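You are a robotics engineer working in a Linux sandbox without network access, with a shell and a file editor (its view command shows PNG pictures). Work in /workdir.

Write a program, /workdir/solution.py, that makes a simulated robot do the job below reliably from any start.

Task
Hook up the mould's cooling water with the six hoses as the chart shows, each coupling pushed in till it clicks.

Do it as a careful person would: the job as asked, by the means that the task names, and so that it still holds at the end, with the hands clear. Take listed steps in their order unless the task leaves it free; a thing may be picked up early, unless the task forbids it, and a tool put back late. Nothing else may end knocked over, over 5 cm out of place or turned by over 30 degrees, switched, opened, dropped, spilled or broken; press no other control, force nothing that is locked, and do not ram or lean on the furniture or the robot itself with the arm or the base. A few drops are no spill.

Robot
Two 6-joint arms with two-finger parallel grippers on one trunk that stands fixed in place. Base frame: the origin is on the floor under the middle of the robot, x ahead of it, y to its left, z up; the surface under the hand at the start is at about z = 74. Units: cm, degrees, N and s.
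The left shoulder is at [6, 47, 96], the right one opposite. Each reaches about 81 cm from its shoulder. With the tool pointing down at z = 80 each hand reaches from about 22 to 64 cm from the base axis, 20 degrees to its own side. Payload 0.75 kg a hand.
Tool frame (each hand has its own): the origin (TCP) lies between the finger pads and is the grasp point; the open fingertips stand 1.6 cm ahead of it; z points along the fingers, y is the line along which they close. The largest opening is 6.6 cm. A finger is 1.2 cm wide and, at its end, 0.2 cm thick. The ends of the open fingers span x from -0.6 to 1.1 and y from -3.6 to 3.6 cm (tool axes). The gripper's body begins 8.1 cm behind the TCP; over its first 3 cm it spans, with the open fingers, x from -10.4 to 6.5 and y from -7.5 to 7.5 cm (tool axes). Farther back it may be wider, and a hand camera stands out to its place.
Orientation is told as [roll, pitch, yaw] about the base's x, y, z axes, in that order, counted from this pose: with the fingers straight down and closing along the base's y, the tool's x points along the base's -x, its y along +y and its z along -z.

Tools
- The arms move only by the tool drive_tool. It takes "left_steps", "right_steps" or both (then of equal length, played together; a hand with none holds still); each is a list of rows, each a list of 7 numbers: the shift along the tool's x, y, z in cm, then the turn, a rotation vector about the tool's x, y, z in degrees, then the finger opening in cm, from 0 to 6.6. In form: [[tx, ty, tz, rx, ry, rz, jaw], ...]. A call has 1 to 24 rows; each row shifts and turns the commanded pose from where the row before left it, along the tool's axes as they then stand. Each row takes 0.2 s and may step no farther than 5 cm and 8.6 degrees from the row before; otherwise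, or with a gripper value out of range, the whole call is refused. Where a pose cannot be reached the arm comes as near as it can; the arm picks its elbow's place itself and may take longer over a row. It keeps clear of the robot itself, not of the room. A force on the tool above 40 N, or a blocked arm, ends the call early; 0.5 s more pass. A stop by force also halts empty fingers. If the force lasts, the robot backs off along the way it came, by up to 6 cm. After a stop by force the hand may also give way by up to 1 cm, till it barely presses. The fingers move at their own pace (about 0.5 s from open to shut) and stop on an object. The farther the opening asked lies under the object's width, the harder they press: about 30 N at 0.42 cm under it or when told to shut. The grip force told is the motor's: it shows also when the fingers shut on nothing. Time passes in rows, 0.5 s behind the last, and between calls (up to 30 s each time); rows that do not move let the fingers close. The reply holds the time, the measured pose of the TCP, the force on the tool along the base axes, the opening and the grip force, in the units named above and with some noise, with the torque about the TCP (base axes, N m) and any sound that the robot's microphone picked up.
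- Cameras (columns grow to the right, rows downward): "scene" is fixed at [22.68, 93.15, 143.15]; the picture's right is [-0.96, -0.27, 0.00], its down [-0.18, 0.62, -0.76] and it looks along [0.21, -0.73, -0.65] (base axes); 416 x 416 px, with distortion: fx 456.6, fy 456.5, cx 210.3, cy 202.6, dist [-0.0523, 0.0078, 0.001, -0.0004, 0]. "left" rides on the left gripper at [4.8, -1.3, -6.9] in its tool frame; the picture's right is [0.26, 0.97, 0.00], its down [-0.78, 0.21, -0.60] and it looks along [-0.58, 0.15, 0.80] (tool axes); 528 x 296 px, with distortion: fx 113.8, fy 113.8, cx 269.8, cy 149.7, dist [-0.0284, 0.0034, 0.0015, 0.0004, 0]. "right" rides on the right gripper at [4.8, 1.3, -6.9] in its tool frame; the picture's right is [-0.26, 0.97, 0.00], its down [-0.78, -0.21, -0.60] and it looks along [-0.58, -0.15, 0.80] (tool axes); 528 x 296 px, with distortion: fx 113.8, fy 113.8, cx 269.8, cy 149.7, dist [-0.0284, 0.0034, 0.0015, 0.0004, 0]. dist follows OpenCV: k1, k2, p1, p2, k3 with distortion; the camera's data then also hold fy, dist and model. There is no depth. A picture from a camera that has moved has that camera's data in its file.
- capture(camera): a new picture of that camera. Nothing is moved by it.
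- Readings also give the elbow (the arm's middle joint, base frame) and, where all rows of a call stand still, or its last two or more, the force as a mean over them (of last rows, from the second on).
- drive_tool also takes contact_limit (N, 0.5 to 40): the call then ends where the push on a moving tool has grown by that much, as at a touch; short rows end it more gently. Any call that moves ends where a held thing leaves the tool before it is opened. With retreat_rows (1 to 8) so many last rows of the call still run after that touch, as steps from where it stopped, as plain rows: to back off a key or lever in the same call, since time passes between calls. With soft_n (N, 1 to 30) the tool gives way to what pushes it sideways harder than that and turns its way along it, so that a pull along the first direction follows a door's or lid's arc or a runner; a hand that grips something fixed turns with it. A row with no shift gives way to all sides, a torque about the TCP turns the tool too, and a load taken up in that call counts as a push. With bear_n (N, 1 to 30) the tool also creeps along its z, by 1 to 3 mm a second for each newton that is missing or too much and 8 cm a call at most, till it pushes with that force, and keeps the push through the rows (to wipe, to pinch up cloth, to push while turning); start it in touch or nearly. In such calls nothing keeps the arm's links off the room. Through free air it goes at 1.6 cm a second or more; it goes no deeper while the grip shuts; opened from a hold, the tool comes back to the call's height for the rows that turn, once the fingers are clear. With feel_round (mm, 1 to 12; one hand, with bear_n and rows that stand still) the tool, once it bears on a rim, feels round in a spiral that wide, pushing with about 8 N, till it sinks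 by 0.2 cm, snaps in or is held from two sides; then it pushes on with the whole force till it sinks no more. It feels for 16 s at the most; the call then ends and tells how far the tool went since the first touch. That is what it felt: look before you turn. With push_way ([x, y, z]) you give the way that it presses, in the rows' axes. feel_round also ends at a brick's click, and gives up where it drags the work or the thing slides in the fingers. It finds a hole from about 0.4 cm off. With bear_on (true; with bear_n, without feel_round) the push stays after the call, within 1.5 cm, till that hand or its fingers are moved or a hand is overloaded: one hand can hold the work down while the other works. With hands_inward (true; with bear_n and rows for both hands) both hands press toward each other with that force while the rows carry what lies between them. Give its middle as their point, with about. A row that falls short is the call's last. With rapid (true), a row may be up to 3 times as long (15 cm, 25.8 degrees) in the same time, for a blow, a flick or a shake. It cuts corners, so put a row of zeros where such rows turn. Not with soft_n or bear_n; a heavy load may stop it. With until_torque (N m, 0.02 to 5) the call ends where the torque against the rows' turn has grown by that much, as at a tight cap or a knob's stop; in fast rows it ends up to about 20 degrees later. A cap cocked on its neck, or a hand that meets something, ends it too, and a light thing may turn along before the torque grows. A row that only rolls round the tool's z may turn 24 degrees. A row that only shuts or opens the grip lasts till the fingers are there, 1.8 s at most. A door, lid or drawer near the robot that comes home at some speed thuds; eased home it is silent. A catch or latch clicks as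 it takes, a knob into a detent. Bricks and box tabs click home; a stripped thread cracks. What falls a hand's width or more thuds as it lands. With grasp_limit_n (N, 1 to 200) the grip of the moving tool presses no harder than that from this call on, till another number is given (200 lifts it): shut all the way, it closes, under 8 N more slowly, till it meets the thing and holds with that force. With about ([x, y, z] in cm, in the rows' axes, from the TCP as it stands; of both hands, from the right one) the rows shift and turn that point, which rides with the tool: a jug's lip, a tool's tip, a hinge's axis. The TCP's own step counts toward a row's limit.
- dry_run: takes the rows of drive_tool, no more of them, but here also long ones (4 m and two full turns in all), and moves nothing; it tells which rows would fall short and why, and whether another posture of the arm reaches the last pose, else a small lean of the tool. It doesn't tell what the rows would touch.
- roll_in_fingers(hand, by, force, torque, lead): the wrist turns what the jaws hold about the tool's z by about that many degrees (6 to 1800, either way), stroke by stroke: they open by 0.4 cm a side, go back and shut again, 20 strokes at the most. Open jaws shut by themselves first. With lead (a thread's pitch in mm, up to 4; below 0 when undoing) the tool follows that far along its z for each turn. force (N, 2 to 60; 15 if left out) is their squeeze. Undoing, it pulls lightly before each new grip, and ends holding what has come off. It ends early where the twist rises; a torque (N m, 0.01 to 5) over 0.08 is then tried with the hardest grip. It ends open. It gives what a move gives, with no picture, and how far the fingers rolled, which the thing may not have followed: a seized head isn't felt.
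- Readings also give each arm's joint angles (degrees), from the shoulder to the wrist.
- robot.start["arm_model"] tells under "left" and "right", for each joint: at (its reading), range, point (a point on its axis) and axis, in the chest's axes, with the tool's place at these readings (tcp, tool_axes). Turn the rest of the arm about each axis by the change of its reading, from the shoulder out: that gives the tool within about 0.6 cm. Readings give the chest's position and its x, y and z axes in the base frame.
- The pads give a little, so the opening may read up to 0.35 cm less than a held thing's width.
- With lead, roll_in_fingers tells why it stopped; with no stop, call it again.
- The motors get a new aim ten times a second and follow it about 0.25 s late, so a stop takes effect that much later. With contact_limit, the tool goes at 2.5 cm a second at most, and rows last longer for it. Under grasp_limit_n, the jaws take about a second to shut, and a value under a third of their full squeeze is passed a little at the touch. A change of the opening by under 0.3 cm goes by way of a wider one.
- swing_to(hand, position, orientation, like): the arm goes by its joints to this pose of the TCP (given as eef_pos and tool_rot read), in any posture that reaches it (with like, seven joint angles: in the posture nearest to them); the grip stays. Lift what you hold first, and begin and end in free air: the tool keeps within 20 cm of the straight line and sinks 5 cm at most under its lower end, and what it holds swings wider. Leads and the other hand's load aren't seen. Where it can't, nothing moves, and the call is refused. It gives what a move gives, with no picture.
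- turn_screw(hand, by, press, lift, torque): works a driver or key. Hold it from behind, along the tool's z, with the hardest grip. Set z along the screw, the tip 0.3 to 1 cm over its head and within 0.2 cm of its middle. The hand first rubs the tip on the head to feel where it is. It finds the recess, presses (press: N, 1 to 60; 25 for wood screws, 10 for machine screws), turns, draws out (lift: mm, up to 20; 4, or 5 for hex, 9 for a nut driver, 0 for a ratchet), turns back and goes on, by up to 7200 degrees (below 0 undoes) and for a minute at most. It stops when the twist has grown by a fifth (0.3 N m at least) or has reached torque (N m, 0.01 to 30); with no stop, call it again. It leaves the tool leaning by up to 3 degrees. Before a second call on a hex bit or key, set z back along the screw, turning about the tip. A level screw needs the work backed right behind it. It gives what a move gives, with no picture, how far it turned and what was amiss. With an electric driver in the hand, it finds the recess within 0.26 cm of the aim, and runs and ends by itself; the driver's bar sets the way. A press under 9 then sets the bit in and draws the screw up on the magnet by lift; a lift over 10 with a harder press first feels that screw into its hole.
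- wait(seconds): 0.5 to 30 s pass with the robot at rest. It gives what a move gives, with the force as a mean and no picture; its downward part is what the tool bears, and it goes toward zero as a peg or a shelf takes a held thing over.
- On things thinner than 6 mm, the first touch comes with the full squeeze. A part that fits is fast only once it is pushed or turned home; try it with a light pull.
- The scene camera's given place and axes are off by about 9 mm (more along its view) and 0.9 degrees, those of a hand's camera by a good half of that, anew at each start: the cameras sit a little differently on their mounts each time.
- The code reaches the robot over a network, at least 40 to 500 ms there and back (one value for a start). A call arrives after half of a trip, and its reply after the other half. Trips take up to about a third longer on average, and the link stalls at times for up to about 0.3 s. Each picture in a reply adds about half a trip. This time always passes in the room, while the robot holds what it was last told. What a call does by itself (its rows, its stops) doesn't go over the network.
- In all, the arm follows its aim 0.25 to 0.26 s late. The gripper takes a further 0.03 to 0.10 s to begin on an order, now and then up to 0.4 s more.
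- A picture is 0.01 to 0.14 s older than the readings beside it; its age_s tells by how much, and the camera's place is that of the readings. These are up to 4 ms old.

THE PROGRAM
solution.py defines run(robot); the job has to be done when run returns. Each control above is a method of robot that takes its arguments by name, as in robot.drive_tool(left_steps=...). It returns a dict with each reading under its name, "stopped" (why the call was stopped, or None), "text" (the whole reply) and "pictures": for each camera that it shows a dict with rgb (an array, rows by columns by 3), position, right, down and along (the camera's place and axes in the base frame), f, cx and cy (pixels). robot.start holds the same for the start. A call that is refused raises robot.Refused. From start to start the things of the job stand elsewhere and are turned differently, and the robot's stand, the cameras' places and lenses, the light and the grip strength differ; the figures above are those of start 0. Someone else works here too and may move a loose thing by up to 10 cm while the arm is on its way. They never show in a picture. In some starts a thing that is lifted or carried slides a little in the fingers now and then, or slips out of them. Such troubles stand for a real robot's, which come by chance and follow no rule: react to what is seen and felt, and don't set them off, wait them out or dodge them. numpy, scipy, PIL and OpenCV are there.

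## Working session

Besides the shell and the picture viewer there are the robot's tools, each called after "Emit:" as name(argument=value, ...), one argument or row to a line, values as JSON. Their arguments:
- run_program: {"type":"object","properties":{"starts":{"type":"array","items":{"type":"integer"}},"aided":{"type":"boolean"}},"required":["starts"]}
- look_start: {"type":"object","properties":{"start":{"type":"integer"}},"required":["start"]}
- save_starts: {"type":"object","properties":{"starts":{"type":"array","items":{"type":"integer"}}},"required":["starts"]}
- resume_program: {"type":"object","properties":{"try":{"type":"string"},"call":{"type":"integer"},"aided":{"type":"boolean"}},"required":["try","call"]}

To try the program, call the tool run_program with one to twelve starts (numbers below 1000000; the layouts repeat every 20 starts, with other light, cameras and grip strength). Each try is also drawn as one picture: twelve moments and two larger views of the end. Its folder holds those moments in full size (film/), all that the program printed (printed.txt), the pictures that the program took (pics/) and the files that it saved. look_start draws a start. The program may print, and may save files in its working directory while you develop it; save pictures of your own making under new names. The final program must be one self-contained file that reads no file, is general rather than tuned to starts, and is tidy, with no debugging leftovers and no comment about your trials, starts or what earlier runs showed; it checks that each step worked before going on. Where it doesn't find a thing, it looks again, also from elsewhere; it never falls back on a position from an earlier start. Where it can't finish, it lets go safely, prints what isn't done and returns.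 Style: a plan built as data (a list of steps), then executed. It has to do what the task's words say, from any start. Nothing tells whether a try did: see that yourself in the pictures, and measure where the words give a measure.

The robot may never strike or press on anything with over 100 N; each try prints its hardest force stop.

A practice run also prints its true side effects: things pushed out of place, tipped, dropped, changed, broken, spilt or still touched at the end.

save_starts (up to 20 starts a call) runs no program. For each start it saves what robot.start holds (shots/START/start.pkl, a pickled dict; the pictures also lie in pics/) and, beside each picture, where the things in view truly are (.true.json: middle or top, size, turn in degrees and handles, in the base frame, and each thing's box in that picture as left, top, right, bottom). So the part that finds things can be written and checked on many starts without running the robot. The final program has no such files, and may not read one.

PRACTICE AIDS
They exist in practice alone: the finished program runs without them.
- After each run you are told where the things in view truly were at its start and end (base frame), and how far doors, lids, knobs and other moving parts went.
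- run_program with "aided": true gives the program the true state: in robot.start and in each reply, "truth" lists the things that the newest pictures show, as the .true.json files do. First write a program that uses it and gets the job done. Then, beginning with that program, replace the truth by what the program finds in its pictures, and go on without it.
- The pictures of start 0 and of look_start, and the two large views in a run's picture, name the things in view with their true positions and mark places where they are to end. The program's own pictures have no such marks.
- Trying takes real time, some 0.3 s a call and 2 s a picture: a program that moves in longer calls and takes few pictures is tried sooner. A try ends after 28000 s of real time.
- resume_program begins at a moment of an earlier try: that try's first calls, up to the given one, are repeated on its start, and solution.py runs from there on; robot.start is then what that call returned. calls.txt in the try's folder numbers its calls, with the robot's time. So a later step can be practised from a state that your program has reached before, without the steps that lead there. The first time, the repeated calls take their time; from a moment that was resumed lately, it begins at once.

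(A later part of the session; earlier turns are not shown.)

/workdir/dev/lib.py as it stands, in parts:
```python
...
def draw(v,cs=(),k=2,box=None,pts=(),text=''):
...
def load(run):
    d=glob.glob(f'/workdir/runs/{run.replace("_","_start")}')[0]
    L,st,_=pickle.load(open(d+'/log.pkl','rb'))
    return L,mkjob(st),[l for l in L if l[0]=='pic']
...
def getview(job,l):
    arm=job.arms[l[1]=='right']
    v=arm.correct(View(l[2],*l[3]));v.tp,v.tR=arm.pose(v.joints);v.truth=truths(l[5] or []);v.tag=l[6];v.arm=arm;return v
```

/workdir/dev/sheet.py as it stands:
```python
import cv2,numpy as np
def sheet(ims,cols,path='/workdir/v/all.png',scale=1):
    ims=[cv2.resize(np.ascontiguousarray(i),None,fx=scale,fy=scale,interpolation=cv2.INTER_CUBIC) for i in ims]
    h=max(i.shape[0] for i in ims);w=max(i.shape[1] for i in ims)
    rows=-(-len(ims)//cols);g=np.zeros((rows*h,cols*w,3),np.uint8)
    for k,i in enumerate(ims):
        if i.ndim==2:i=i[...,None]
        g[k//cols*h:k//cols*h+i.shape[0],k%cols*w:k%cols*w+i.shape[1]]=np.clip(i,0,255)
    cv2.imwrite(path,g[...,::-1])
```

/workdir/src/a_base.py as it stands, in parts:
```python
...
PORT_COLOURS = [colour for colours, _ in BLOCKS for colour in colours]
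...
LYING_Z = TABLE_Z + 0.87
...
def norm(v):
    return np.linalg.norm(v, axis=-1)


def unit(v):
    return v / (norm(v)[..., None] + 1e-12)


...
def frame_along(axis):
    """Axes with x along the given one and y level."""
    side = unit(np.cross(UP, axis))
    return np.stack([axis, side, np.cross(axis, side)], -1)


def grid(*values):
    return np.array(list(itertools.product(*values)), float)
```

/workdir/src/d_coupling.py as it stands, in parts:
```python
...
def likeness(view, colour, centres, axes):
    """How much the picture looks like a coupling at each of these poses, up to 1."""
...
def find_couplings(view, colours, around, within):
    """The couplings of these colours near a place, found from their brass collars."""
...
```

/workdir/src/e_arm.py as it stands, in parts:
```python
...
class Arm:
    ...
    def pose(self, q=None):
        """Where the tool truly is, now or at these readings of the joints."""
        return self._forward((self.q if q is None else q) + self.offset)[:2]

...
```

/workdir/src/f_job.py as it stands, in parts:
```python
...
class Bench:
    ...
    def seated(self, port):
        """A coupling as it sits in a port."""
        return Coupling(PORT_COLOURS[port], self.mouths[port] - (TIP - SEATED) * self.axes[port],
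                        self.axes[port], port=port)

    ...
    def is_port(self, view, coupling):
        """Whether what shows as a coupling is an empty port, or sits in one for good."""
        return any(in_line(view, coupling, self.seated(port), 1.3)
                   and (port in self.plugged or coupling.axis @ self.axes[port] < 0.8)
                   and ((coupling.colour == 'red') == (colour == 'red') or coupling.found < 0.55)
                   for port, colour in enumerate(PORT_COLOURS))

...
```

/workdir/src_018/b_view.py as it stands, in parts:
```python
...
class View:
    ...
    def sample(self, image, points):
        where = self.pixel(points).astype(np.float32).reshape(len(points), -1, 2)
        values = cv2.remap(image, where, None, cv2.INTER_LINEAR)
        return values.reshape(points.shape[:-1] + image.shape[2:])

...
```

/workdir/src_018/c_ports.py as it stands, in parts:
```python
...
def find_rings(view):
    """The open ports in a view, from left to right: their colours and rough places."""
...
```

View /workdir/v/all.png

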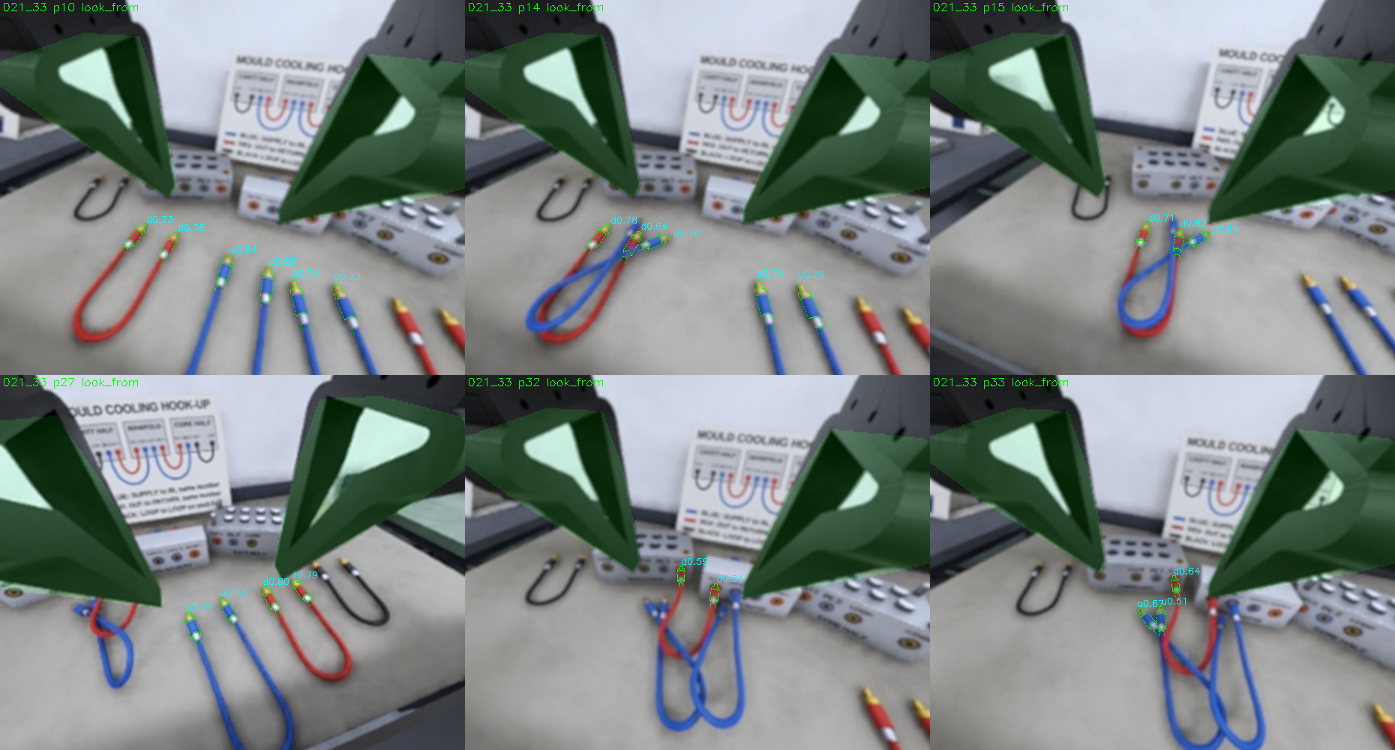

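```bash
cd /workdir/dev; cat > trace.py <<'E'
from lib import *
# trace.py run c0 c1 : couplings that moved, per call
run,c0,c1=sys.argv[1],int(sys.argv[2]),int(sys.argv[3])
L,job,P=load(run);n=0;old=None
for l in L:
    if l[0] in('move','pic'): n+=1
    if l[0]=='move' and c0<=n<=c1:
        arm=job.arms[l[1]=='right'];p,R=arm.pose(l[4]);T=[t for t in l[5].get('truth') or [] if t['name']=='hose coupling']
        C=[np.array(t['centre']) for t in T]
        s=' '.join(f"{c} y{(t['yaw']+270)%360-180:.0f} r{t.get('tilt',90)-90:.0f}" for c,t in zip(C,T) if old is not None and len(old) and norm(np.array(old)-c).min()>.25)
        print(n,l[6],l[1][0],p.round(1),len(l[2]),s);old=C
E
python3 trace.py 021_33 30 38; echo; python3 trace.py 020_22 0 80 | tail -40; awk '$1<=140' ../runs/020_start22/notes.txt | grep -E "doubt .u|park|choices|hover|grasp" | cut -c1-330
```

```text
30 move l [37.1  1.7 77.6] 4 
31 move l [37.2  1.5 76.3] 6 
32 grip l [37.3  1.6 76.3] 1 
33 move l [45.7 23.8 79.6] 28 [40.4 20.4 74.9] y2 r0 [39.8 15.1 75.1] y-71 r-9 [46.6 24.1 78.2] y-1 r0
34 move l [45.8 23.7 77.3] 28 [39.8 15.2 75.6] y-71 r-4 [46.6 24.  75.9] y0 r0
35 grip l [45.9 23.8 77.4] 1 [40.5 15.5 75.5] y-62 r-5 [45.5 23.7 75.2] y3 r-11
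36 move l [45.  24.1 87.4] 7 [42.1 16.4 75.1] y-38 r-9 [43.9 22.  75.3] y9 r-14
37 move l [32.5 28.8 98.3] 8 

30 move l [41.8 -5.3 77.9] 4 
31 move l [42.3 -5.8 76.4] 6 
32 grip l [42.4 -5.8 76.5] 1 [43.6 -6.  74.9] y6 r0
33 move l [ 54.5  35.5 102.1] 36 [ 56.1  35.6 101.2] y16 r37 [54.6 26.6 75.9] y-79 r-32 [ 52.8 -11.4  75. ] y-82 r4 [ 44.  -12.2  75. ] y-87 r5
34 move l [54.3 32.5 77.5] 36 [55.3 32.6 76.1] y6 r13 [55.4 26.6 74.9] y-2 r0
35 grip l [54.1 32.5 77.4] 1 [55.7 32.8 74.9] y-5 r0
36 move l [52.6 32.6 87. ] 8 
37 move l [ 42.7  28.3 100.1] 8 
39 move l [ 27.9  47.2 105.1] 11 
40 move r [36.7 -6.6 99.9] 16 
42 move r [43.7 -9.2 83.5] 18 
44 move r [ 44.3 -11.6  78.1] 6 
46 move r [ 44.1 -11.9  77.1] 4 
47 move r [ 44.4 -11.7  76.3] 6 
48 grip r [ 44.5 -11.8  76.3] 1 
49 move r [ 45.4 -57.6 105. ] 38 [ 39.8 -49.3  76.6] y73 r-52 [ 46.1 -57.4 104.1] y-9 r29
50 move r [ 45.9 -56.8  77.8] 38 [ 45.6 -48.7  75. ] y4 r4 [ 46.2 -56.6  76.6] y-2 r6
51 grip r [ 46.  -56.7  77.7] 1 [ 46.1 -56.5  75.1] y3 r6
52 move r [ 45.1 -56.6  87.4] 7 
53 move r [ 33.7 -52.8 100.5] 8 
55 move r [36.3 -6.5 99.7] 16 
57 move r [ 28.  -47.1 105.2] 16 
58 move l [30.6  7.3 99.9] 16 
60 move l [ 27.8  47.1 104.8] 16 
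61 move r [42.8  2.4 82.7] 22 
63 move r [43.7  3.3 78.3] 5 
65 move r [44.3  3.2 77.6] 4 
66 move r [44.3  3.4 75.9] 7 
67 grip r [44.3  3.4 75.9] 1 
68 move r [49.3 -8.1 79. ] 21 [49.5 -0.2 74.9] y5 r0 [50.2 -7.9 77.9] y1 r-1
70 move r [51.1 -7.8 79.5] 5 [51.3  0.4 74.9] y6 r-1 [52.  -7.6 78.4] y0 r-1
72 move r [52.4 -8.7 79.3] 4 [52.   0.4 74.9] y11 r-1 [53.3 -8.5 78.2] y0 r-1
73 move r [53.  -8.9 79.4] 4 [52.5  0.4 74.9] y13 r-1 [53.9 -8.7 78.3] y0 r-1
74 move r [53.4 -8.8 79.5] 4 [52.9  0.4 74.9] y12 r-1 [54.2 -8.6 78.4] y0 r-1
75 move r [53.6 -8.9 79.4] 4 [53.3  0.5 74.9] y12 r-1 [54.6 -8.6 78.3] y0 r-1
76 move r [53.8 -9.  79.4] 4 
77 move r [54.4 -8.9 79.3] 5 [53.9  0.5 74.9] y13 r-1 [55.3 -8.7 78.2] y0 r-1
78 press r [54.7 -9.  79.3] 1 [55.6 -8.7 78.3] y0 r-1
79 press r [54.9 -9.  79.3] 1 [54.4  0.5 74.9] y14 r-1
80 press r [55.1 -9.  79.3] 1 
43 c24 p10 doubt [u(43.47 -6.02 74.87 y6 r-4 f0.74), u(42.57 -11.90 79.57 y5 r-13 f0.50), u(53.65 -19.88 75.29 y-34 r2 f0.64)] [[20.36  2.91 10.02] [ 2.91 22.03 21.01] [10.02 18.75 21.56]] [[ 4.2   3.11  2.37] [-3.21 -0.11  3.41] [-2.44  2.93  4.48]]
43 c24 p10 === park P u(43.47 -6.02 74.87 y6 r-4 f0.74) [((2.1477378358408123), array([55.5 , 32.74, 74.87])), ((5.680563352344555), array([ 46.5 , -47.26,  74.87]))]
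43 c24 p10 grasp 2.58 left 25 -20 -0.70
54 c27 p11 hover u(43.17 -6.00 75.10 y6 r-3 f0.69) TRUE u(43.30 -5.70 74.90 y7 r0 f1.00)
54 c27 p11 grasp 2.07 25 -20 spot -0.70
74 c38 p13 doubt [u(54.86 26.56 75.77 y-2 r-3 f0.65), u(54.34 32.32 77.19 y-4 r-6 f0.62)] [[21.47  3.53] [ 3.53 21.51]] [[-4.38 -3.2 ] [ 3.23  4.39]]
82 c41 p14 doubt [u(44.15 -12.21 75.48 y-84 r-1 f0.73), u(52.65 -11.42 75.69 y-79 r-1 f0.71)] [[22.03  6.38] [ 6.38 22.04]] [[ 0.11 -1.9 ] [ 3.07  0.  ]]
82 c41 p14 === park P u(44.15 -12.21 75.48 y-84 r-1 f0.73) [((8.5111804857239), array([49.5 , 10.74, 74.87])), ((0.2529822128134704), array([ 46.5 , -57.26,  74.87]))]
82 c41 p14 grasp 0.08 right 15 0 -0.70
87 c43 p15 hover u(44.33 -12.30 74.95 y-87 r1 f0.80) TRUE u(44.00 -12.20 75.00 y-87 r5 f1.00)
87 c43 p15 grasp 0.07 10 0 spot -0.70
108 c54 p17 doubt [u(45.80 -49.03 74.83 y3 r1 f0.73), u(44.84 -56.41 77.33 y1 r-4 f0.69)] [[22.03  2.98] [ 2.98 22.03]] [[ 0.    3.14] [-3.1  -0.11]]
121 c59 p19 choices [((4.1), d(41.97 10.32 74.62 y27 r-3 f0.81), 3), ((1.0), d(45.28 4.06 74.64 y28 r-2 f0.74), 4)]
121 c59 p19 grasp 1.07 right 30 6 -0.70
131 c62 p20 hover d(45.42 4.07 74.88 y29 r-3 f0.93) TRUE u(45.00 4.40 74.90 y29 r0 f1.00)
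131 c62 p20 grasp 0.91 30 6 spot -0.70
```

```bash
cd /workdir/dev; python3 sum.py 020_22 020_34 020_39 | cut -c1-200; grep -B4 -A3 "=== plug 5" ../runs/020_start22/notes.txt | cut -c1-300 | head -12;  grep -B4 -A3 "=== plug 2" ../runs/021_start59/notes.txt | cut -c1-300; cat > hang.py <<'E'
from lib import *
for run in sys.argv[1:]:
  L,job,P=load(run);old=None;out=[]
  for l in L:
    if l[0]=='note' and l[1].startswith('==='): col=l[1].split('(')[0][-1]
    if l[0]=='move':
        T=[t for t in l[5].get('truth') or [] if t['name']=='hose coupling']
        C=[np.array(t['centre']) for t in T]
        m=sorted([(c[2],t.get('tilt',90)-90) for c,t in zip(C,T) if old is not None and len(old) and norm(np.array(old)-c).min()>.25]);old=C
        if len(m)>1 and m[-1][0]>90: out.append(f'{col} {m[-1][0]:.0f}-{m[-2][0]:.0f}(r{m[-2][1]:.0f})')
  print(run,*sorted(out))
E
python3 hang.py $(ls -d ../runs/0{20,21}_* | sed 's/.*runs\///; s/_start/_/')
```

```text
## 020_22
43 c24 p10 L0 >P l k2.1 p25 r-20
82 c41 p14 L0 >P r k0.1 p10 down[-0.03, 0.1, 0.36]
121 c59 p19 L1 >4 r k0.9 p30 r6 h28 h29 P25@1.4!
164 c88 p24 L1 >3 l k4.4 p25 r-28 h26 E2.59 h26 P23@1.4!
220 c123 p32 L3 >5 r k0.1 p15 h14 h14 P23@1.3!
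261 c152 p37 L1 >2 r k2.8 p35 h34 h34 P19@1.1 RG1.1 P25@1.4 PULL -1.79 [ 9.8  6.6 -4. ] w1.1 TIP [60.08  3.23 77.14] y16 FAIL
320 c198 p46 L1 >2 r k5.2 p35 h34 E3.77 h33 P7@0.6 Xc216<stopped in row 1 (right hand): for> P14@0.8 RG1.1 P26@1.3 Xc232<stopped in row 1 (right hand): for> P26@1.3 PULL -1.80 [11.5  7.8 -5.4] w1.09 T
382 c241 p53 L1 >2 r k5.5 p35 h34?0.60 E3.68 h34?0.63 P23@1.2! RESYNC [ 2.14  1.01 -2.67 -1.93  1.65  1.99] L 0
## 020_34
48 c24 p10 L0 >P r k0.1 p10
92 c46 p17 L3 >9 r k3.1 p15 r12 s-1.20 h30 h31?0.59 P23@1.2!
140 c74 p22 L1 >6 r k0.4 p20 h19 h20 P23@1.3!
190 c105 p28 L1 >8 l k2.2 p35 s-1.20 h33?0.61,?0.00 E58.46 FAIL RESYNC [ -8.44  -1.34   1.19   5.82  -3.42 -15.32]
235 c129 p36 L5 >8 r k0.8 p15 h15 h15 P25@1.2!
280 c158 p41 L1 >7 r k1.6 p25 r6 h23 h24 P23@1.1! L 0
## 020_39
47 c24 p10 L0 >P r k1.8 p15
76 c39 p14 L0 >P r NO-hover(p15)
90 c46 p17 L1 >7 r k0.0 p15 h17 h17 P23@1.3!
132 c75 p22 L1 >8 r k1.4 p15 h20 E7.56 h20 Xc89<stopped in row 5 (right hand): for> Xc90<stopped in row 5 (right hand): for> Xc91<stopped in row 4 (right hand): for> Xc92<stopped in row 5 (right hand)
179 c103 p29 L1 >8 r k1.4 p15 h18 E7.60 h18 Xc116<stopped in row 5 (right hand): for> Xc117<stopped in row 5 (right hand): for> Xc118<stopped in row 5 (right hand): for> Xc119<stopped in row 4 (right 
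258 c152 p38 L1 >8 r k1.4 p15 h18 E5.28 h18 Xc165<stopped in row 5 (right hand): for> Xc166<stopped in row 5 (right hand): for> Xc167<stopped in row 5 (right hand): for> Xc168<stopped in row 4 (right 
340 c202 p47 L1 >8 r k4.1 p5 r-6 Xc208<stopped in row 5 (right hand): for> down[-0.45, 0.15, 3.25] w0.00 FAIL
360 c215 p51 L1 >6 r k0.0 p15 h17 h17 P23@1.4! L 10
220 c123 p32 doubt [u(46.04 -48.94 75.17 y15 r20 f0.77)] [[22.03]] [[4.31]]
220 c123 p32 doubt [d(39.02 -21.81 74.18 y15 r-0 f0.84), d(40.94 -28.95 74.18 y15 r3 f0.83)] [[22.01  2.81] [ 2.81 22.01]] [[ 0.    3.14] [-3.12  0.  ]]
220 c123 p32 doubt [a(50.26 -41.70 75.42 y2 r-5 f0.73), a(49.59 -34.68 75.45 y3 r-6 f0.76)] [[21.99  2.91] [ 2.91 21.99]] [[ 0.   -3.18] [ 3.16  0.  ]]
220 c123 p32 choices [((42.8), u(46.04 -48.94 75.17 y15 r20 f0.77), 5)]
220 c123 p32 === plug 5 u(46.04 -48.94 75.17 y15 r20 f0.77)
220 c123 p32 grasp 0.16 right 15 0 -0.70
224 c125 p33 hover u(45.78 -49.08 75.21 y4 r-1 f0.87) TRUE u(45.60 -48.80 75.00 y4 r3 f1.00)
224 c125 p33 grasp 0.09 15 0 spot -0.70
654 c335 p89 doubt [u(42.04 9.12 74.86 y-44 r4 f0.81), u(43.51 11.97 74.65 y-4 r-9 f0.56)] [[22.03 20.16] [20.08 22.03]] [[ 0.   -1.8 ] [ 1.35  0.  ]]
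662 c338 p90 doubt [u(42.38 9.22 74.56 y-41 r-1 f0.65), u(43.80 11.78 74.69 y-5 r-4 f0.63)] [[4.1  3.68] [3.68 3.89]] [[-3.1   3.8 ] [-3.73 -3.23]]
662 c338 p90 doubt [a(50.93 25.59 75.02 y-9 r-0 f0.63)] [[21.35]] [[-4.44]]
662 c338 p90 choices [((-4.2), u(42.38 9.22 74.56 y-41 r-1 f0.65), 2), ((-2.8), u(43.80 11.78 74.69 y-5 r-4 f0.63), 5)]
662 c338 p90 === plug 2 u(42.38 9.22 74.56 y-41 r-1 f0.65)
662 c338 p90 grasp 0.80 left 20 0 -0.70
668 c340 p91 hover u(41.96 9.37 75.07 y-41 r-2 f0.81) TRUE u(41.70 9.70 74.90 y-41 r1 f1.00)
668 c340 p91 grasp 2.29 20 0 spot 0.10
020_22 u 101-76(r-32) u 104-77(r-52) u 98-76(r-35)
020_34
020_39
021_20 u 105-77(r-47) u 94-76(r-28)
021_24 u 91-76(r-21)
021_25
021_28
021_29 u 91-76(r-23) u 92-75(r-21)
021_31
021_33
021_35
021_37
021_59 d 90-76(r-31) d 91-85(r-42) d 97-92(r-24) d 98-79(r-44) d 98-93(r-24)
```

```bash
cd /workdir/dev; cat > parks.py <<'E'
from lib import *
for run in sys.argv[1:]:
  L,job,P=load(run);on=None;n=0
  def tr(l): return [(np.array(t['centre']),(t['yaw']+270)%360-180,t.get('tilt',90)-90) for t in l[5].get('truth') or [] if t['name']=='hose coupling']
  last=None
  for l in L:
    if l[0] in('move','pic'): n+=1
    if l[0]=='move': last=tr(l)
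    if l[0]=='note' and l[1].startswith('=== park'): on=(l[1][11:].split(')')[0],last,n)
    elif on and l[0]=='pic' and l[6]=='look_from':
        f=lambda A,B:' '.join(f'({c[0]:.0f} {c[1]:.0f} {c[2]-74.9:.0f} y{y:.0f})' for c,y,r in A if min(norm(c-b[0]) for b in B)>1)
        if last: print(run,'c%d'%on[2],on[0],'|',f(on[1],last),'->',f(last,on[1]))
        on=None
E
python3 parks.py $(ls -d ../runs/0{19,20,21}_* | sed 's/.*runs\///; s/_start/_/')
```

```text
020_22 c24 u(43.47 -6.02 74.87 y6 r-4 f0.74 | (43 -6 0 y7) (54 -20 0 y-35) (50 -26 0 y-35) -> (56 33 0 y-5) (55 27 0 y-1) (53 -11 0 y-82)
020_22 c41 u(44.15 -12.21 75.48 y-84 r-1 f0.73 | (53 -11 0 y-82) (44 -12 0 y-87) -> (46 -49 0 y4) (46 -56 0 y3)
020_34 c24 d(43.09 -24.58 76.01 y-29 r-4 f0.76 | (43 -25 0 y-29) (40 -31 0 y-29) -> (56 -45 0 y-3) (55 -54 0 y-12)
020_39 c24 u(43.35 -19.42 76.58 y7 r-5 f0.61 | (45 -18 0 y-159) (45 -20 0 y108) -> (47 -50 0 y-177) (45 -54 0 y141)
020_39 c39 a(59.75 -27.83 75.54 y-72 r-1 f0.50 | (41 6 0 y0) -> (42 -47 0 y-17)
021_20 c137 u(38.64 3.74 75.41 y-12 r-2 f0.77 | (39 4 0 y-13) (37 -3 0 y-12) (40 -8 0 y-12) (38 -15 0 y-12) -> (49 -38 0 y-3) (46 -50 0 y-23) (41 -12 0 y4) (41 -23 0 y-14)
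021_24 c24 d(49.79 8.46 74.82 y-5 r-2 f0.51 | (52 16 0 y-6) (51 9 0 y-5) (44 -45 0 y-9) -> (51 36 0 y6) (52 28 0 y1) (44 3 0 y-27)
021_24 c157 u(45.75 -19.31 74.51 y13 r-0 f0.67 | (55 8 3 y-1) (45 -12 0 y13) (46 -19 0 y14) -> (54 -46 0 y16) (55 -56 0 y2) (44 -45 0 y-9)
021_25 c25 d(37.99 12.80 74.71 y-2 r-2 f0.78 | (38 20 0 y-3) (38 13 0 y-3) -> (47 43 0 y6) (47 35 0 y3)
021_25 c157 d(30.84 -25.05 74.66 y29 r2 f0.94 | (31 -25 0 y29) (34 -31 0 y29) -> (50 -43 0 y-1) (50 -51 0 y-5)
021_28 c24 u(46.63 -13.33 74.74 y-0 r-3 f0.69 | (47 -6 0 y-1) (47 -13 0 y-1) -> (41 -30 0 y15) (43 -40 0 y5)
021_28 c197 d(41.76 13.00 74.30 y-36 r4 f0.90 | (45 19 0 y-34) (41 13 0 y-34) -> (38 31 0 y3) (38 23 0 y-1)
021_28 c389 d(52.53 -23.28 74.76 y-23 r-8 f0.65 | (52 -21 0 y-29) (52 -23 0 y-30) -> (52 -19 0 y-26) (52 -22 0 y-15)
021_29 c24 d(43.54 -21.61 74.87 y-1 r-2 f0.79 | (44 -15 0 y0) (44 -22 0 y0) -> (50 -26 0 y7) (51 -34 0 y3)
021_29 c172 u(49.11 14.13 74.91 y-25 r-2 f0.72 | (50 14 0 y-26) (46 7 0 y-26) -> (56 52 0 y-4) (54 43 0 y-13)
021_31 c24 d(45.43 -29.79 75.01 y-25 r-1 f0.85 | (49 -23 0 y-23) (46 -30 0 y-23) -> (47 -36 0 y9) (48 -45 0 y4)
021_33 c25 u(37.98 1.43 74.53 y-4 r-4 f0.66 | (38 9 0 y-3) (38 2 0 y-3) -> (42 16 0 y-38) (44 22 0 y9)
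021_35 c25 d(36.72 17.94 74.52 y-21 r-1 f0.82 | (40 25 0 y-22) (38 18 0 y-22) -> (52 48 0 y0) (51 40 0 y-3)
021_35 c155 d(40.63 -24.79 74.72 y-0 r-3 f0.81 | (42 -17 0 y2) (42 -24 0 y2) -> (45 -28 0 y5) (46 -36 0 y2)
021_37 c24 d(49.78 -29.32 75.16 y3 r3 f0.71 | (50 -22 0 y3) (50 -29 0 y5) -> (46 -35 0 y13) (48 -45 0 y4)
021_37 c154 u(36.26 0.67 74.84 y-16 r-3 f0.74 | (40 13 0 y30) (38 5 0 y-27) (37 0 0 y-16) (35 -26 0 y-1) (35 -33 0 y-1) -> (40 28 0 y36) (46 35 0 y-16) (41 25 1 y-35) (47 32 0 y-24) (47 33 2 y3)
021_37 c234 u(46.48 35.07 74.73 y-15 r-3 f0.68 | (47 35 0 y165) (49 38 0 y151) -> (44 10 0 y-176) (43 19 0 y-169)
021_59 c24 u(44.11 -19.25 75.36 y6 r0 f0.56 | (45 -18 0 y-159) (45 -20 0 y108) -> (46 -51 0 y-177) (45 -54 0 y142)
021_59 c153 u(46.69 -8.13 74.63 y-3 r-1 f0.69 | (47 -8 0 y-3) (46 -15 0 y-3) -> (43 2 0 y-4) (40 -10 0 y-26)
021_59 c227 u(39.99 -10.56 74.77 y-26 r-3 f0.73 | (41 6 0 y0) (43 2 0 y-4) (40 -10 0 y-26) -> (44 6 0 y-16) (42 10 0 y-41) (43 12 0 y-3)
021_59 c244 d(41.67 -1.80 74.50 y-17 r-3 f0.81 | (44 6 0 y-16) (42 -1 0 y-18) -> (54 -55 0 y3) (54 -61 0 y7)
```

```bash
cd /workdir/dev; cat > insp.py <<'E'
from lib import *
for run in sys.argv[1:]:
  L,job,P=load(run);b=job.bench
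  for i,l in enumerate(P):
    v=getview(job,l)
    if v.tag=='look_from' and abs(np.degrees(np.arccos(-v.tR[2,2]))-42)<5:
        rings=[norm(np.cross(b.mouths-v.p,unit(pl-v.p))) for _,pl in find_rings(v)];rings=[r.argmin() for r in rings if r.min()<1.2]
        first=4*int(np.argmin([norm(b.mouths[k:k+4].mean(0)-11*b.axes[k]-v.tp) for k in(0,4,8)]))
        s=''
        for k in sorted(set(range(first,first+4))|set(rings)):
            c=b.seated(k);true=min([norm(t[0]-c.centre) for t in v.truth])<1.5
            off=grid([0],(-.6,-.3,0,.3,.6),(-.6,-.3,0,.3,.6));lk=likeness(v,c.colour,c.centre+off,c.axis+0*off)
            hose=max(v.sample(v.share[c.colour]*v.free,c.centre+o+np.outer((-3.6,-4.2,-4.8,-5.4),c.axis)).mean() for o in off)
            s+=f" {k}{'R' if k in rings else ''}{'' if true or k>9 else '-'}:{lk.max():.2f}/{hose:.1f}/v{v.sample(v.free,b.mouths[k][None])[0]:.0f}"
        print(run,i,s)
E
python3 insp.py 021_25 021_28 021_31 021_33 021_20
```

```text
021_25 113  8:0.88/1.0/v1 9R-:0.31/0.0/v1 10:0.75/1.0/v1 11:0.94/1.0/v1
021_25 114  4:0.87/1.0/v1 5:0.63/1.0/v1 6:0.63/1.0/v1 7:0.84/1.0/v1 9R-:0.18/0.0/v1
021_25 115  0:0.84/1.0/v1 1:0.78/1.0/v1 2:0.62/1.0/v1 3:0.91/1.0/v1
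021_25 152  8:0.90/1.0/v1 9R-:0.33/0.0/v1 10R:0.77/1.0/v1 11:0.94/1.0/v1
021_25 153  4:0.84/1.0/v1 5:0.70/1.0/v1 6:0.62/1.0/v1 7:0.87/1.0/v1 9R-:0.16/0.0/v1
021_25 154  0:0.82/1.0/v1 1:0.75/1.0/v1 2:0.60/1.0/v1 3:0.92/1.0/v1
021_28 102  8R-:0.36/0.0/v1 9R-:0.22/0.1/v1 10:0.79/1.0/v1 11:0.88/1.0/v1
021_28 103  4:0.88/1.0/v1 5:0.63/1.0/v1 6:0.63/1.0/v1 7:0.91/1.0/v1 8R-:0.32/0.8/v1 9R-:0.22/0.0/v1
021_28 104  0:0.89/1.0/v1 1:0.81/1.0/v1 2:0.63/1.0/v1 3:0.88/1.0/v1 8R-:0.32/0.0/v1
021_28 123  8R-:0.35/0.0/v1 9:0.63/1.0/v1 10:0.80/1.0/v1 11:0.90/1.0/v1
021_28 124  4:0.88/1.0/v1 5:0.63/1.0/v1 6:0.63/1.0/v1 7:0.88/1.0/v1 8R-:0.32/0.6/v1
021_28 125  0:0.87/1.0/v1 1R:0.82/1.0/v1 2:0.61/1.0/v1 3:0.87/1.0/v1 8R-:0.31/0.0/v1
021_31 85  8:0.89/1.0/v1 9:0.70/1.0/v1 10R:0.80/1.0/v1 11:0.93/1.0/v1
021_31 86  4:0.90/1.0/v1 5:0.68/1.0/v1 6:0.67/1.0/v1 7:0.90/1.0/v1
021_31 87  0:0.90/1.0/v1 1R:0.81/1.0/v1 2:0.63/1.0/v1 3:0.87/1.0/v1
021_31 103  8:0.90/1.0/v1 9:0.66/1.0/v1 10:0.79/1.0/v1 11:0.92/1.0/v1
021_31 104  4:0.88/1.0/v1 5:0.65/1.0/v1 6:0.65/1.0/v1 7:0.86/1.0/v1
021_31 105  0:0.89/1.0/v1 1R:0.80/1.0/v1 2:0.63/1.0/v1 3:0.88/1.0/v1
021_33 100  8:0.84/1.0/v1 9R-:0.27/0.0/v1 10:0.75/1.0/v1 11:0.88/1.0/v1
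021_33 101  4:0.87/1.0/v1 5:0.65/1.0/v1 6:0.57/0.7/v1 7:0.80/1.0/v1 9R-:0.27/0.0/v1
021_33 102  0:0.79/1.0/v1 1:0.71/1.0/v1 2:0.60/1.0/v1 3:0.80/1.0/v1
021_33 117  8:0.85/1.0/v1 9R-:0.26/0.0/v1 10R:0.72/1.0/v1 11:0.85/1.0/v1
021_33 118  4:0.94/1.0/v1 5:0.68/1.0/v1 6:0.55/0.7/v1 7:0.81/1.0/v1 9R-:0.24/0.0/v1 10R:0.83/1.0/v1
021_33 119  0:0.83/1.0/v1 1:0.71/1.0/v1 2:0.61/1.0/v1 3:0.79/1.0/v1
021_20 80  8:0.82/1.0/v1 9:0.59/1.0/v1 10:0.70/1.0/v1 11:0.87/1.0/v1
021_20 81  4:0.87/1.0/v1 5:0.60/1.0/v1 6:0.60/1.0/v1 7:0.89/1.0/v1
021_20 82  0:0.86/1.0/v1 1:0.81/1.0/v1 2:0.62/1.0/v1 3:0.93/1.0/v1
```

```bash
cd /workdir/dev; cat > sightfree.py <<'E'
from lib import *
ims=[];mate={0:1,2:5,3:4,7:8,6:9,10:11};mate.update({v:k for k,v in mate.items()})
for run in sys.argv[1:]:
  L,job,P=load(run);want=None
  for i,l in enumerate(L):
    if l[0]=='note' and l[1].startswith('=== plug'):
        port=int(l[1].split()[2]);want=port if mate[port] not in L[i+1][2]['plugged'] and 1<port<10 else None
    if l[0]=='pic' and l[6]=='sight' and want is not None:
        v=getview(job,l);ims.append(draw(v,k=1,pts=[[t[0] for t in v.truth if norm(t[0]-v.tp)<18]],text=f'{run} {want}'));want=None
sheet(ims,3,scale=.9)
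E
python3 sightfree.py 021_28 021_29 021_25
```

```text
(no output)
```

View /workdir/v/all.png

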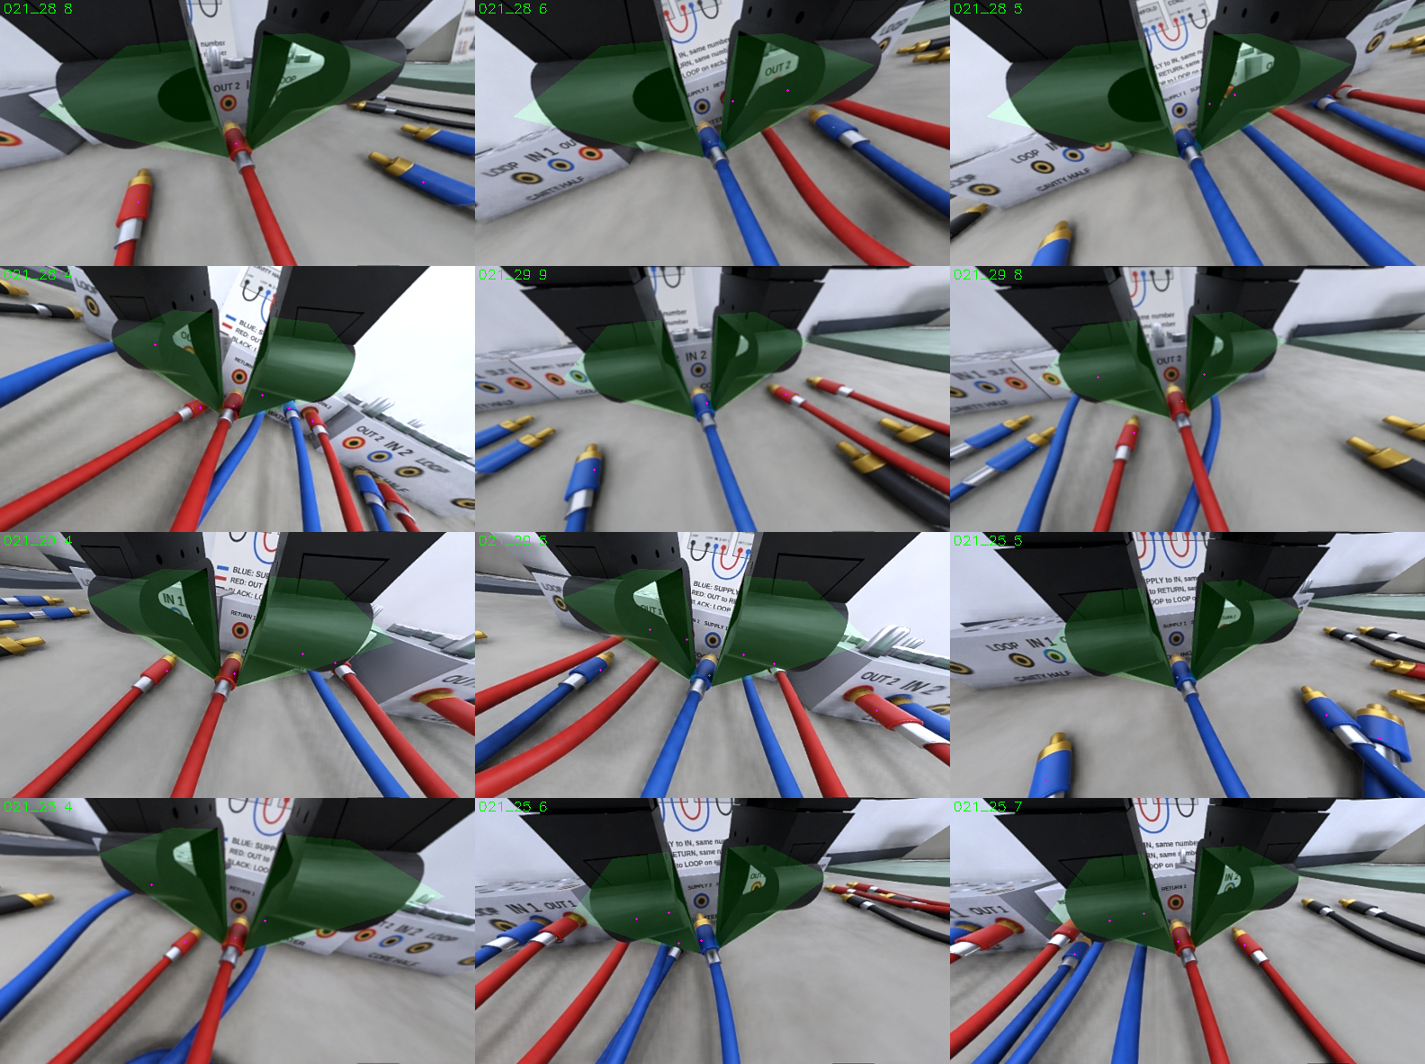

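```bash
cd /workdir/dev; cat > sightfree2.py <<'E'
from lib import *
mate={0:1,2:5,3:4,7:8,6:9,10:11};mate.update({v:k for k,v in mate.items()})
for run in sys.argv[1:]:
  L,job,P=load(run);want=None;b=job.bench;out=[]
  for i,l in enumerate(L):
    if l[0]=='note' and l[1].startswith('=== plug'):
        port=int(l[1].split()[2]);want=port if mate[port] not in L[i+1][2]['plugged'] else None;b.plugged=set(L[i+1][2]['plugged'])
    if l[0]=='pic' and l[6]=='sight' and want is not None:
        v=getview(job,l);F=frame_along(b.axes[want]);F[:,1]*=np.sign(want-mate[want])
        cs=[c for c in find_couplings(v,[PORT_COLOURS[want]],v.tp+F@[0,10,0],10) if not b.is_port(v,c)]
        cs=[c for c in cs if (c.centre-v.tp)@F[:,1]>3]
        s=f'{want}:'+' '.join('(%.0f %.0f %.1f f%.2f)'%(*((c.centre-v.tp)@F)[:2],c.centre[2]-LYING_Z,c.found) for c in cs)
        if not cs:
            T=[(t[0]-v.tp)@F for t in v.truth if t[0][2]<77];s+='NONE '+str(min(T,key=lambda d:norm(d-[-2,9,-4])).round(0) if T else '')
        out.append(s);want=None
  print(run,' | '.join(out))
E
python3 sightfree2.py $(ls -d ../runs/0{18,21}_* | sed 's/.*runs\///; s/_start/_/')
```

```text
018_1 6:(-0 10 -0.0 f0.84) | 2:(-2 11 -0.1 f0.70) | 3:(1 5 -0.1 f0.68) | 1:(-0 7 0.3 f0.97) | 8:(0 7 -0.0 f0.88) | 10:(0 7 0.3 f0.84)
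018_11 9:(-3 13 -0.1 f0.44) | 9:(-1 11 0.1 f0.74) (-2 13 -0.2 f0.45) | 5:NONE [-6. 25. -4.] | 2:(1 10 0.3 f0.77) | 3:(1 5 0.5 f0.78) | 1:(0 8 0.4 f0.95) | 8:(-0 8 0.1 f0.80) | 10:(0 8 0.3 f0.83)
018_12 5:(-1 10 0.2 f0.79) | 6:NONE [  7.  23. -13.] | 6:(-1 6 0.1 f0.77) | 6:(-7 8 0.3 f0.61) | 3:(1 5 0.3 f0.85) | 1:(0 8 0.3 f0.95) | 8:(1 5 0.1 f0.59) | 10:(0 8 0.1 f0.87)
018_14 2:(3 9 0.1 f0.68) (1 16 -0.0 f0.68) (-1 11 0.1 f0.70) | 3:(1 6 0.3 f0.76) | 1:(-0 8 0.4 f0.96) | 8:(-0 9 0.3 f0.80) | 10:(0 8 0.3 f0.93)
018_16 5:(-1 10 0.1 f0.81) | 6:(-0 9 0.0 f0.80) | 3:NONE [-8. -1. -3.] | 1:(-0 8 0.4 f0.97) | 7:(1 4 0.2 f0.57) | 10:(-0 8 0.2 f0.92)
018_2 6:(-2 11 -0.1 f0.81) | 5:(-1 12 0.1 f0.78) | 4:(2 4 0.2 f0.80) | 1:(0 7 -0.0 f0.83) | 8:(0 4 0.5 f0.83) | 10:(-0 8 0.1 f0.96)
018_5 5:NONE [-5. 14. -5.] | 6:NONE [-1.  2. -4.] | 3:NONE [ 6. 17. -3.] | 1:(0 7 0.2 f0.88) | 7:(-0 9 -0.5 f0.79) | 10:(-0 8 -0.4 f0.96)
018_7 2:(-3 14 -0.3 f0.43) | 9:(-1 12 -0.0 f0.77) | 3:(1 5 0.3 f0.84) | 1:(0 8 0.2 f0.94) | 8:(1 4 0.2 f0.79) | 10:(0 8 0.1 f0.95)
021_20 5:(-1 11 -0.2 f0.82) | 4:(1 5 0.2 f0.56) | 7:(1 7 0.0 f0.58) | 6:(-2 13 -0.2 f0.51) | 10:(0 8 0.1 f0.86) | 1:(-0 8 0.3 f0.97)
021_24 5:(-1 11 0.2 f0.73) | 4:(1 3 0.1 f0.79) | 7:(0 9 0.0 f0.85) | 9:NONE [ 2.  3. -5.] | 10:(0 8 0.2 f0.85) | 1:(0 8 0.1 f0.96)
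021_25 5:(-3 11 0.3 f0.62) | 4:(1 5 0.1 f0.74) | 6:NONE [ 4. -3. -4.] | 7:(0 8 -0.2 f0.86) | 10:(0 8 0.0 f0.95) | 1:(-0 8 0.2 f0.94)
021_28 8:(-1 9 0.1 f0.79) | 6:(-1 13 0.0 f0.76) | 5:(-2 14 -0.3 f0.45) | 4:NONE [ 2.  3. -4.] | 1:(-0 8 0.3 f0.94) | 10:(0 8 0.1 f0.88)
021_29 9:(-2 12 0.1 f0.76) (3 22 0.1 f0.71) | 8:(1 6 0.2 f0.82) | 4:(0 8 0.3 f0.75) | 5:(-1 12 0.3 f0.73) | 1:(0 7 0.3 f0.90) | 10:(0 7 0.3 f0.91)
021_31 6:(-0 9 0.1 f0.85) | 7:(0 7 0.5 f0.84) | 2:(0 11 0.1 f0.78) | 3:(1 5 0.3 f0.76) | 1:(0 8 0.3 f0.94) | 10:(-0 8 0.2 f0.96)
021_33 4:(-6 14 -0.1 f0.51) | 5:NONE [ 3. 13. -4.] | 7:(0 8 -0.0 f0.85) | 6:NONE [ 5. -7. -5.] | 6:NONE [ 5. -8. -5.] | 10:(0 8 0.2 f0.91) | 1:(0 8 0.2 f0.93)
021_35 5:(-0 10 -0.0 f0.84) | 4:NONE [ 2.  3. -4.] | 6:(-1 11 0.0 f0.83) | 8:(1 4 0.3 f0.56) | 10:(-0 8 0.3 f0.96) | 1:(0 8 0.1 f0.95)
021_37 6:(-1 11 -0.1 f0.81) | 7:(1 6 -0.2 f0.67) | 4:(0 8 -0.0 f0.80) | 5:(-2 12 0.0 f0.60) | 1:(-0 8 0.1 f0.91) | 10:(0 8 0.0 f0.95)
021_59 7:(0 8 -0.1 f0.83) | 6:(-1 11 -0.1 f0.81) | 4:(0 8 0.1 f0.83) | 2:NONE [  9. -25.  -4.] | 1:(0 8 0.0 f0.91) | 10:(0 8 0.1 f0.86)
```

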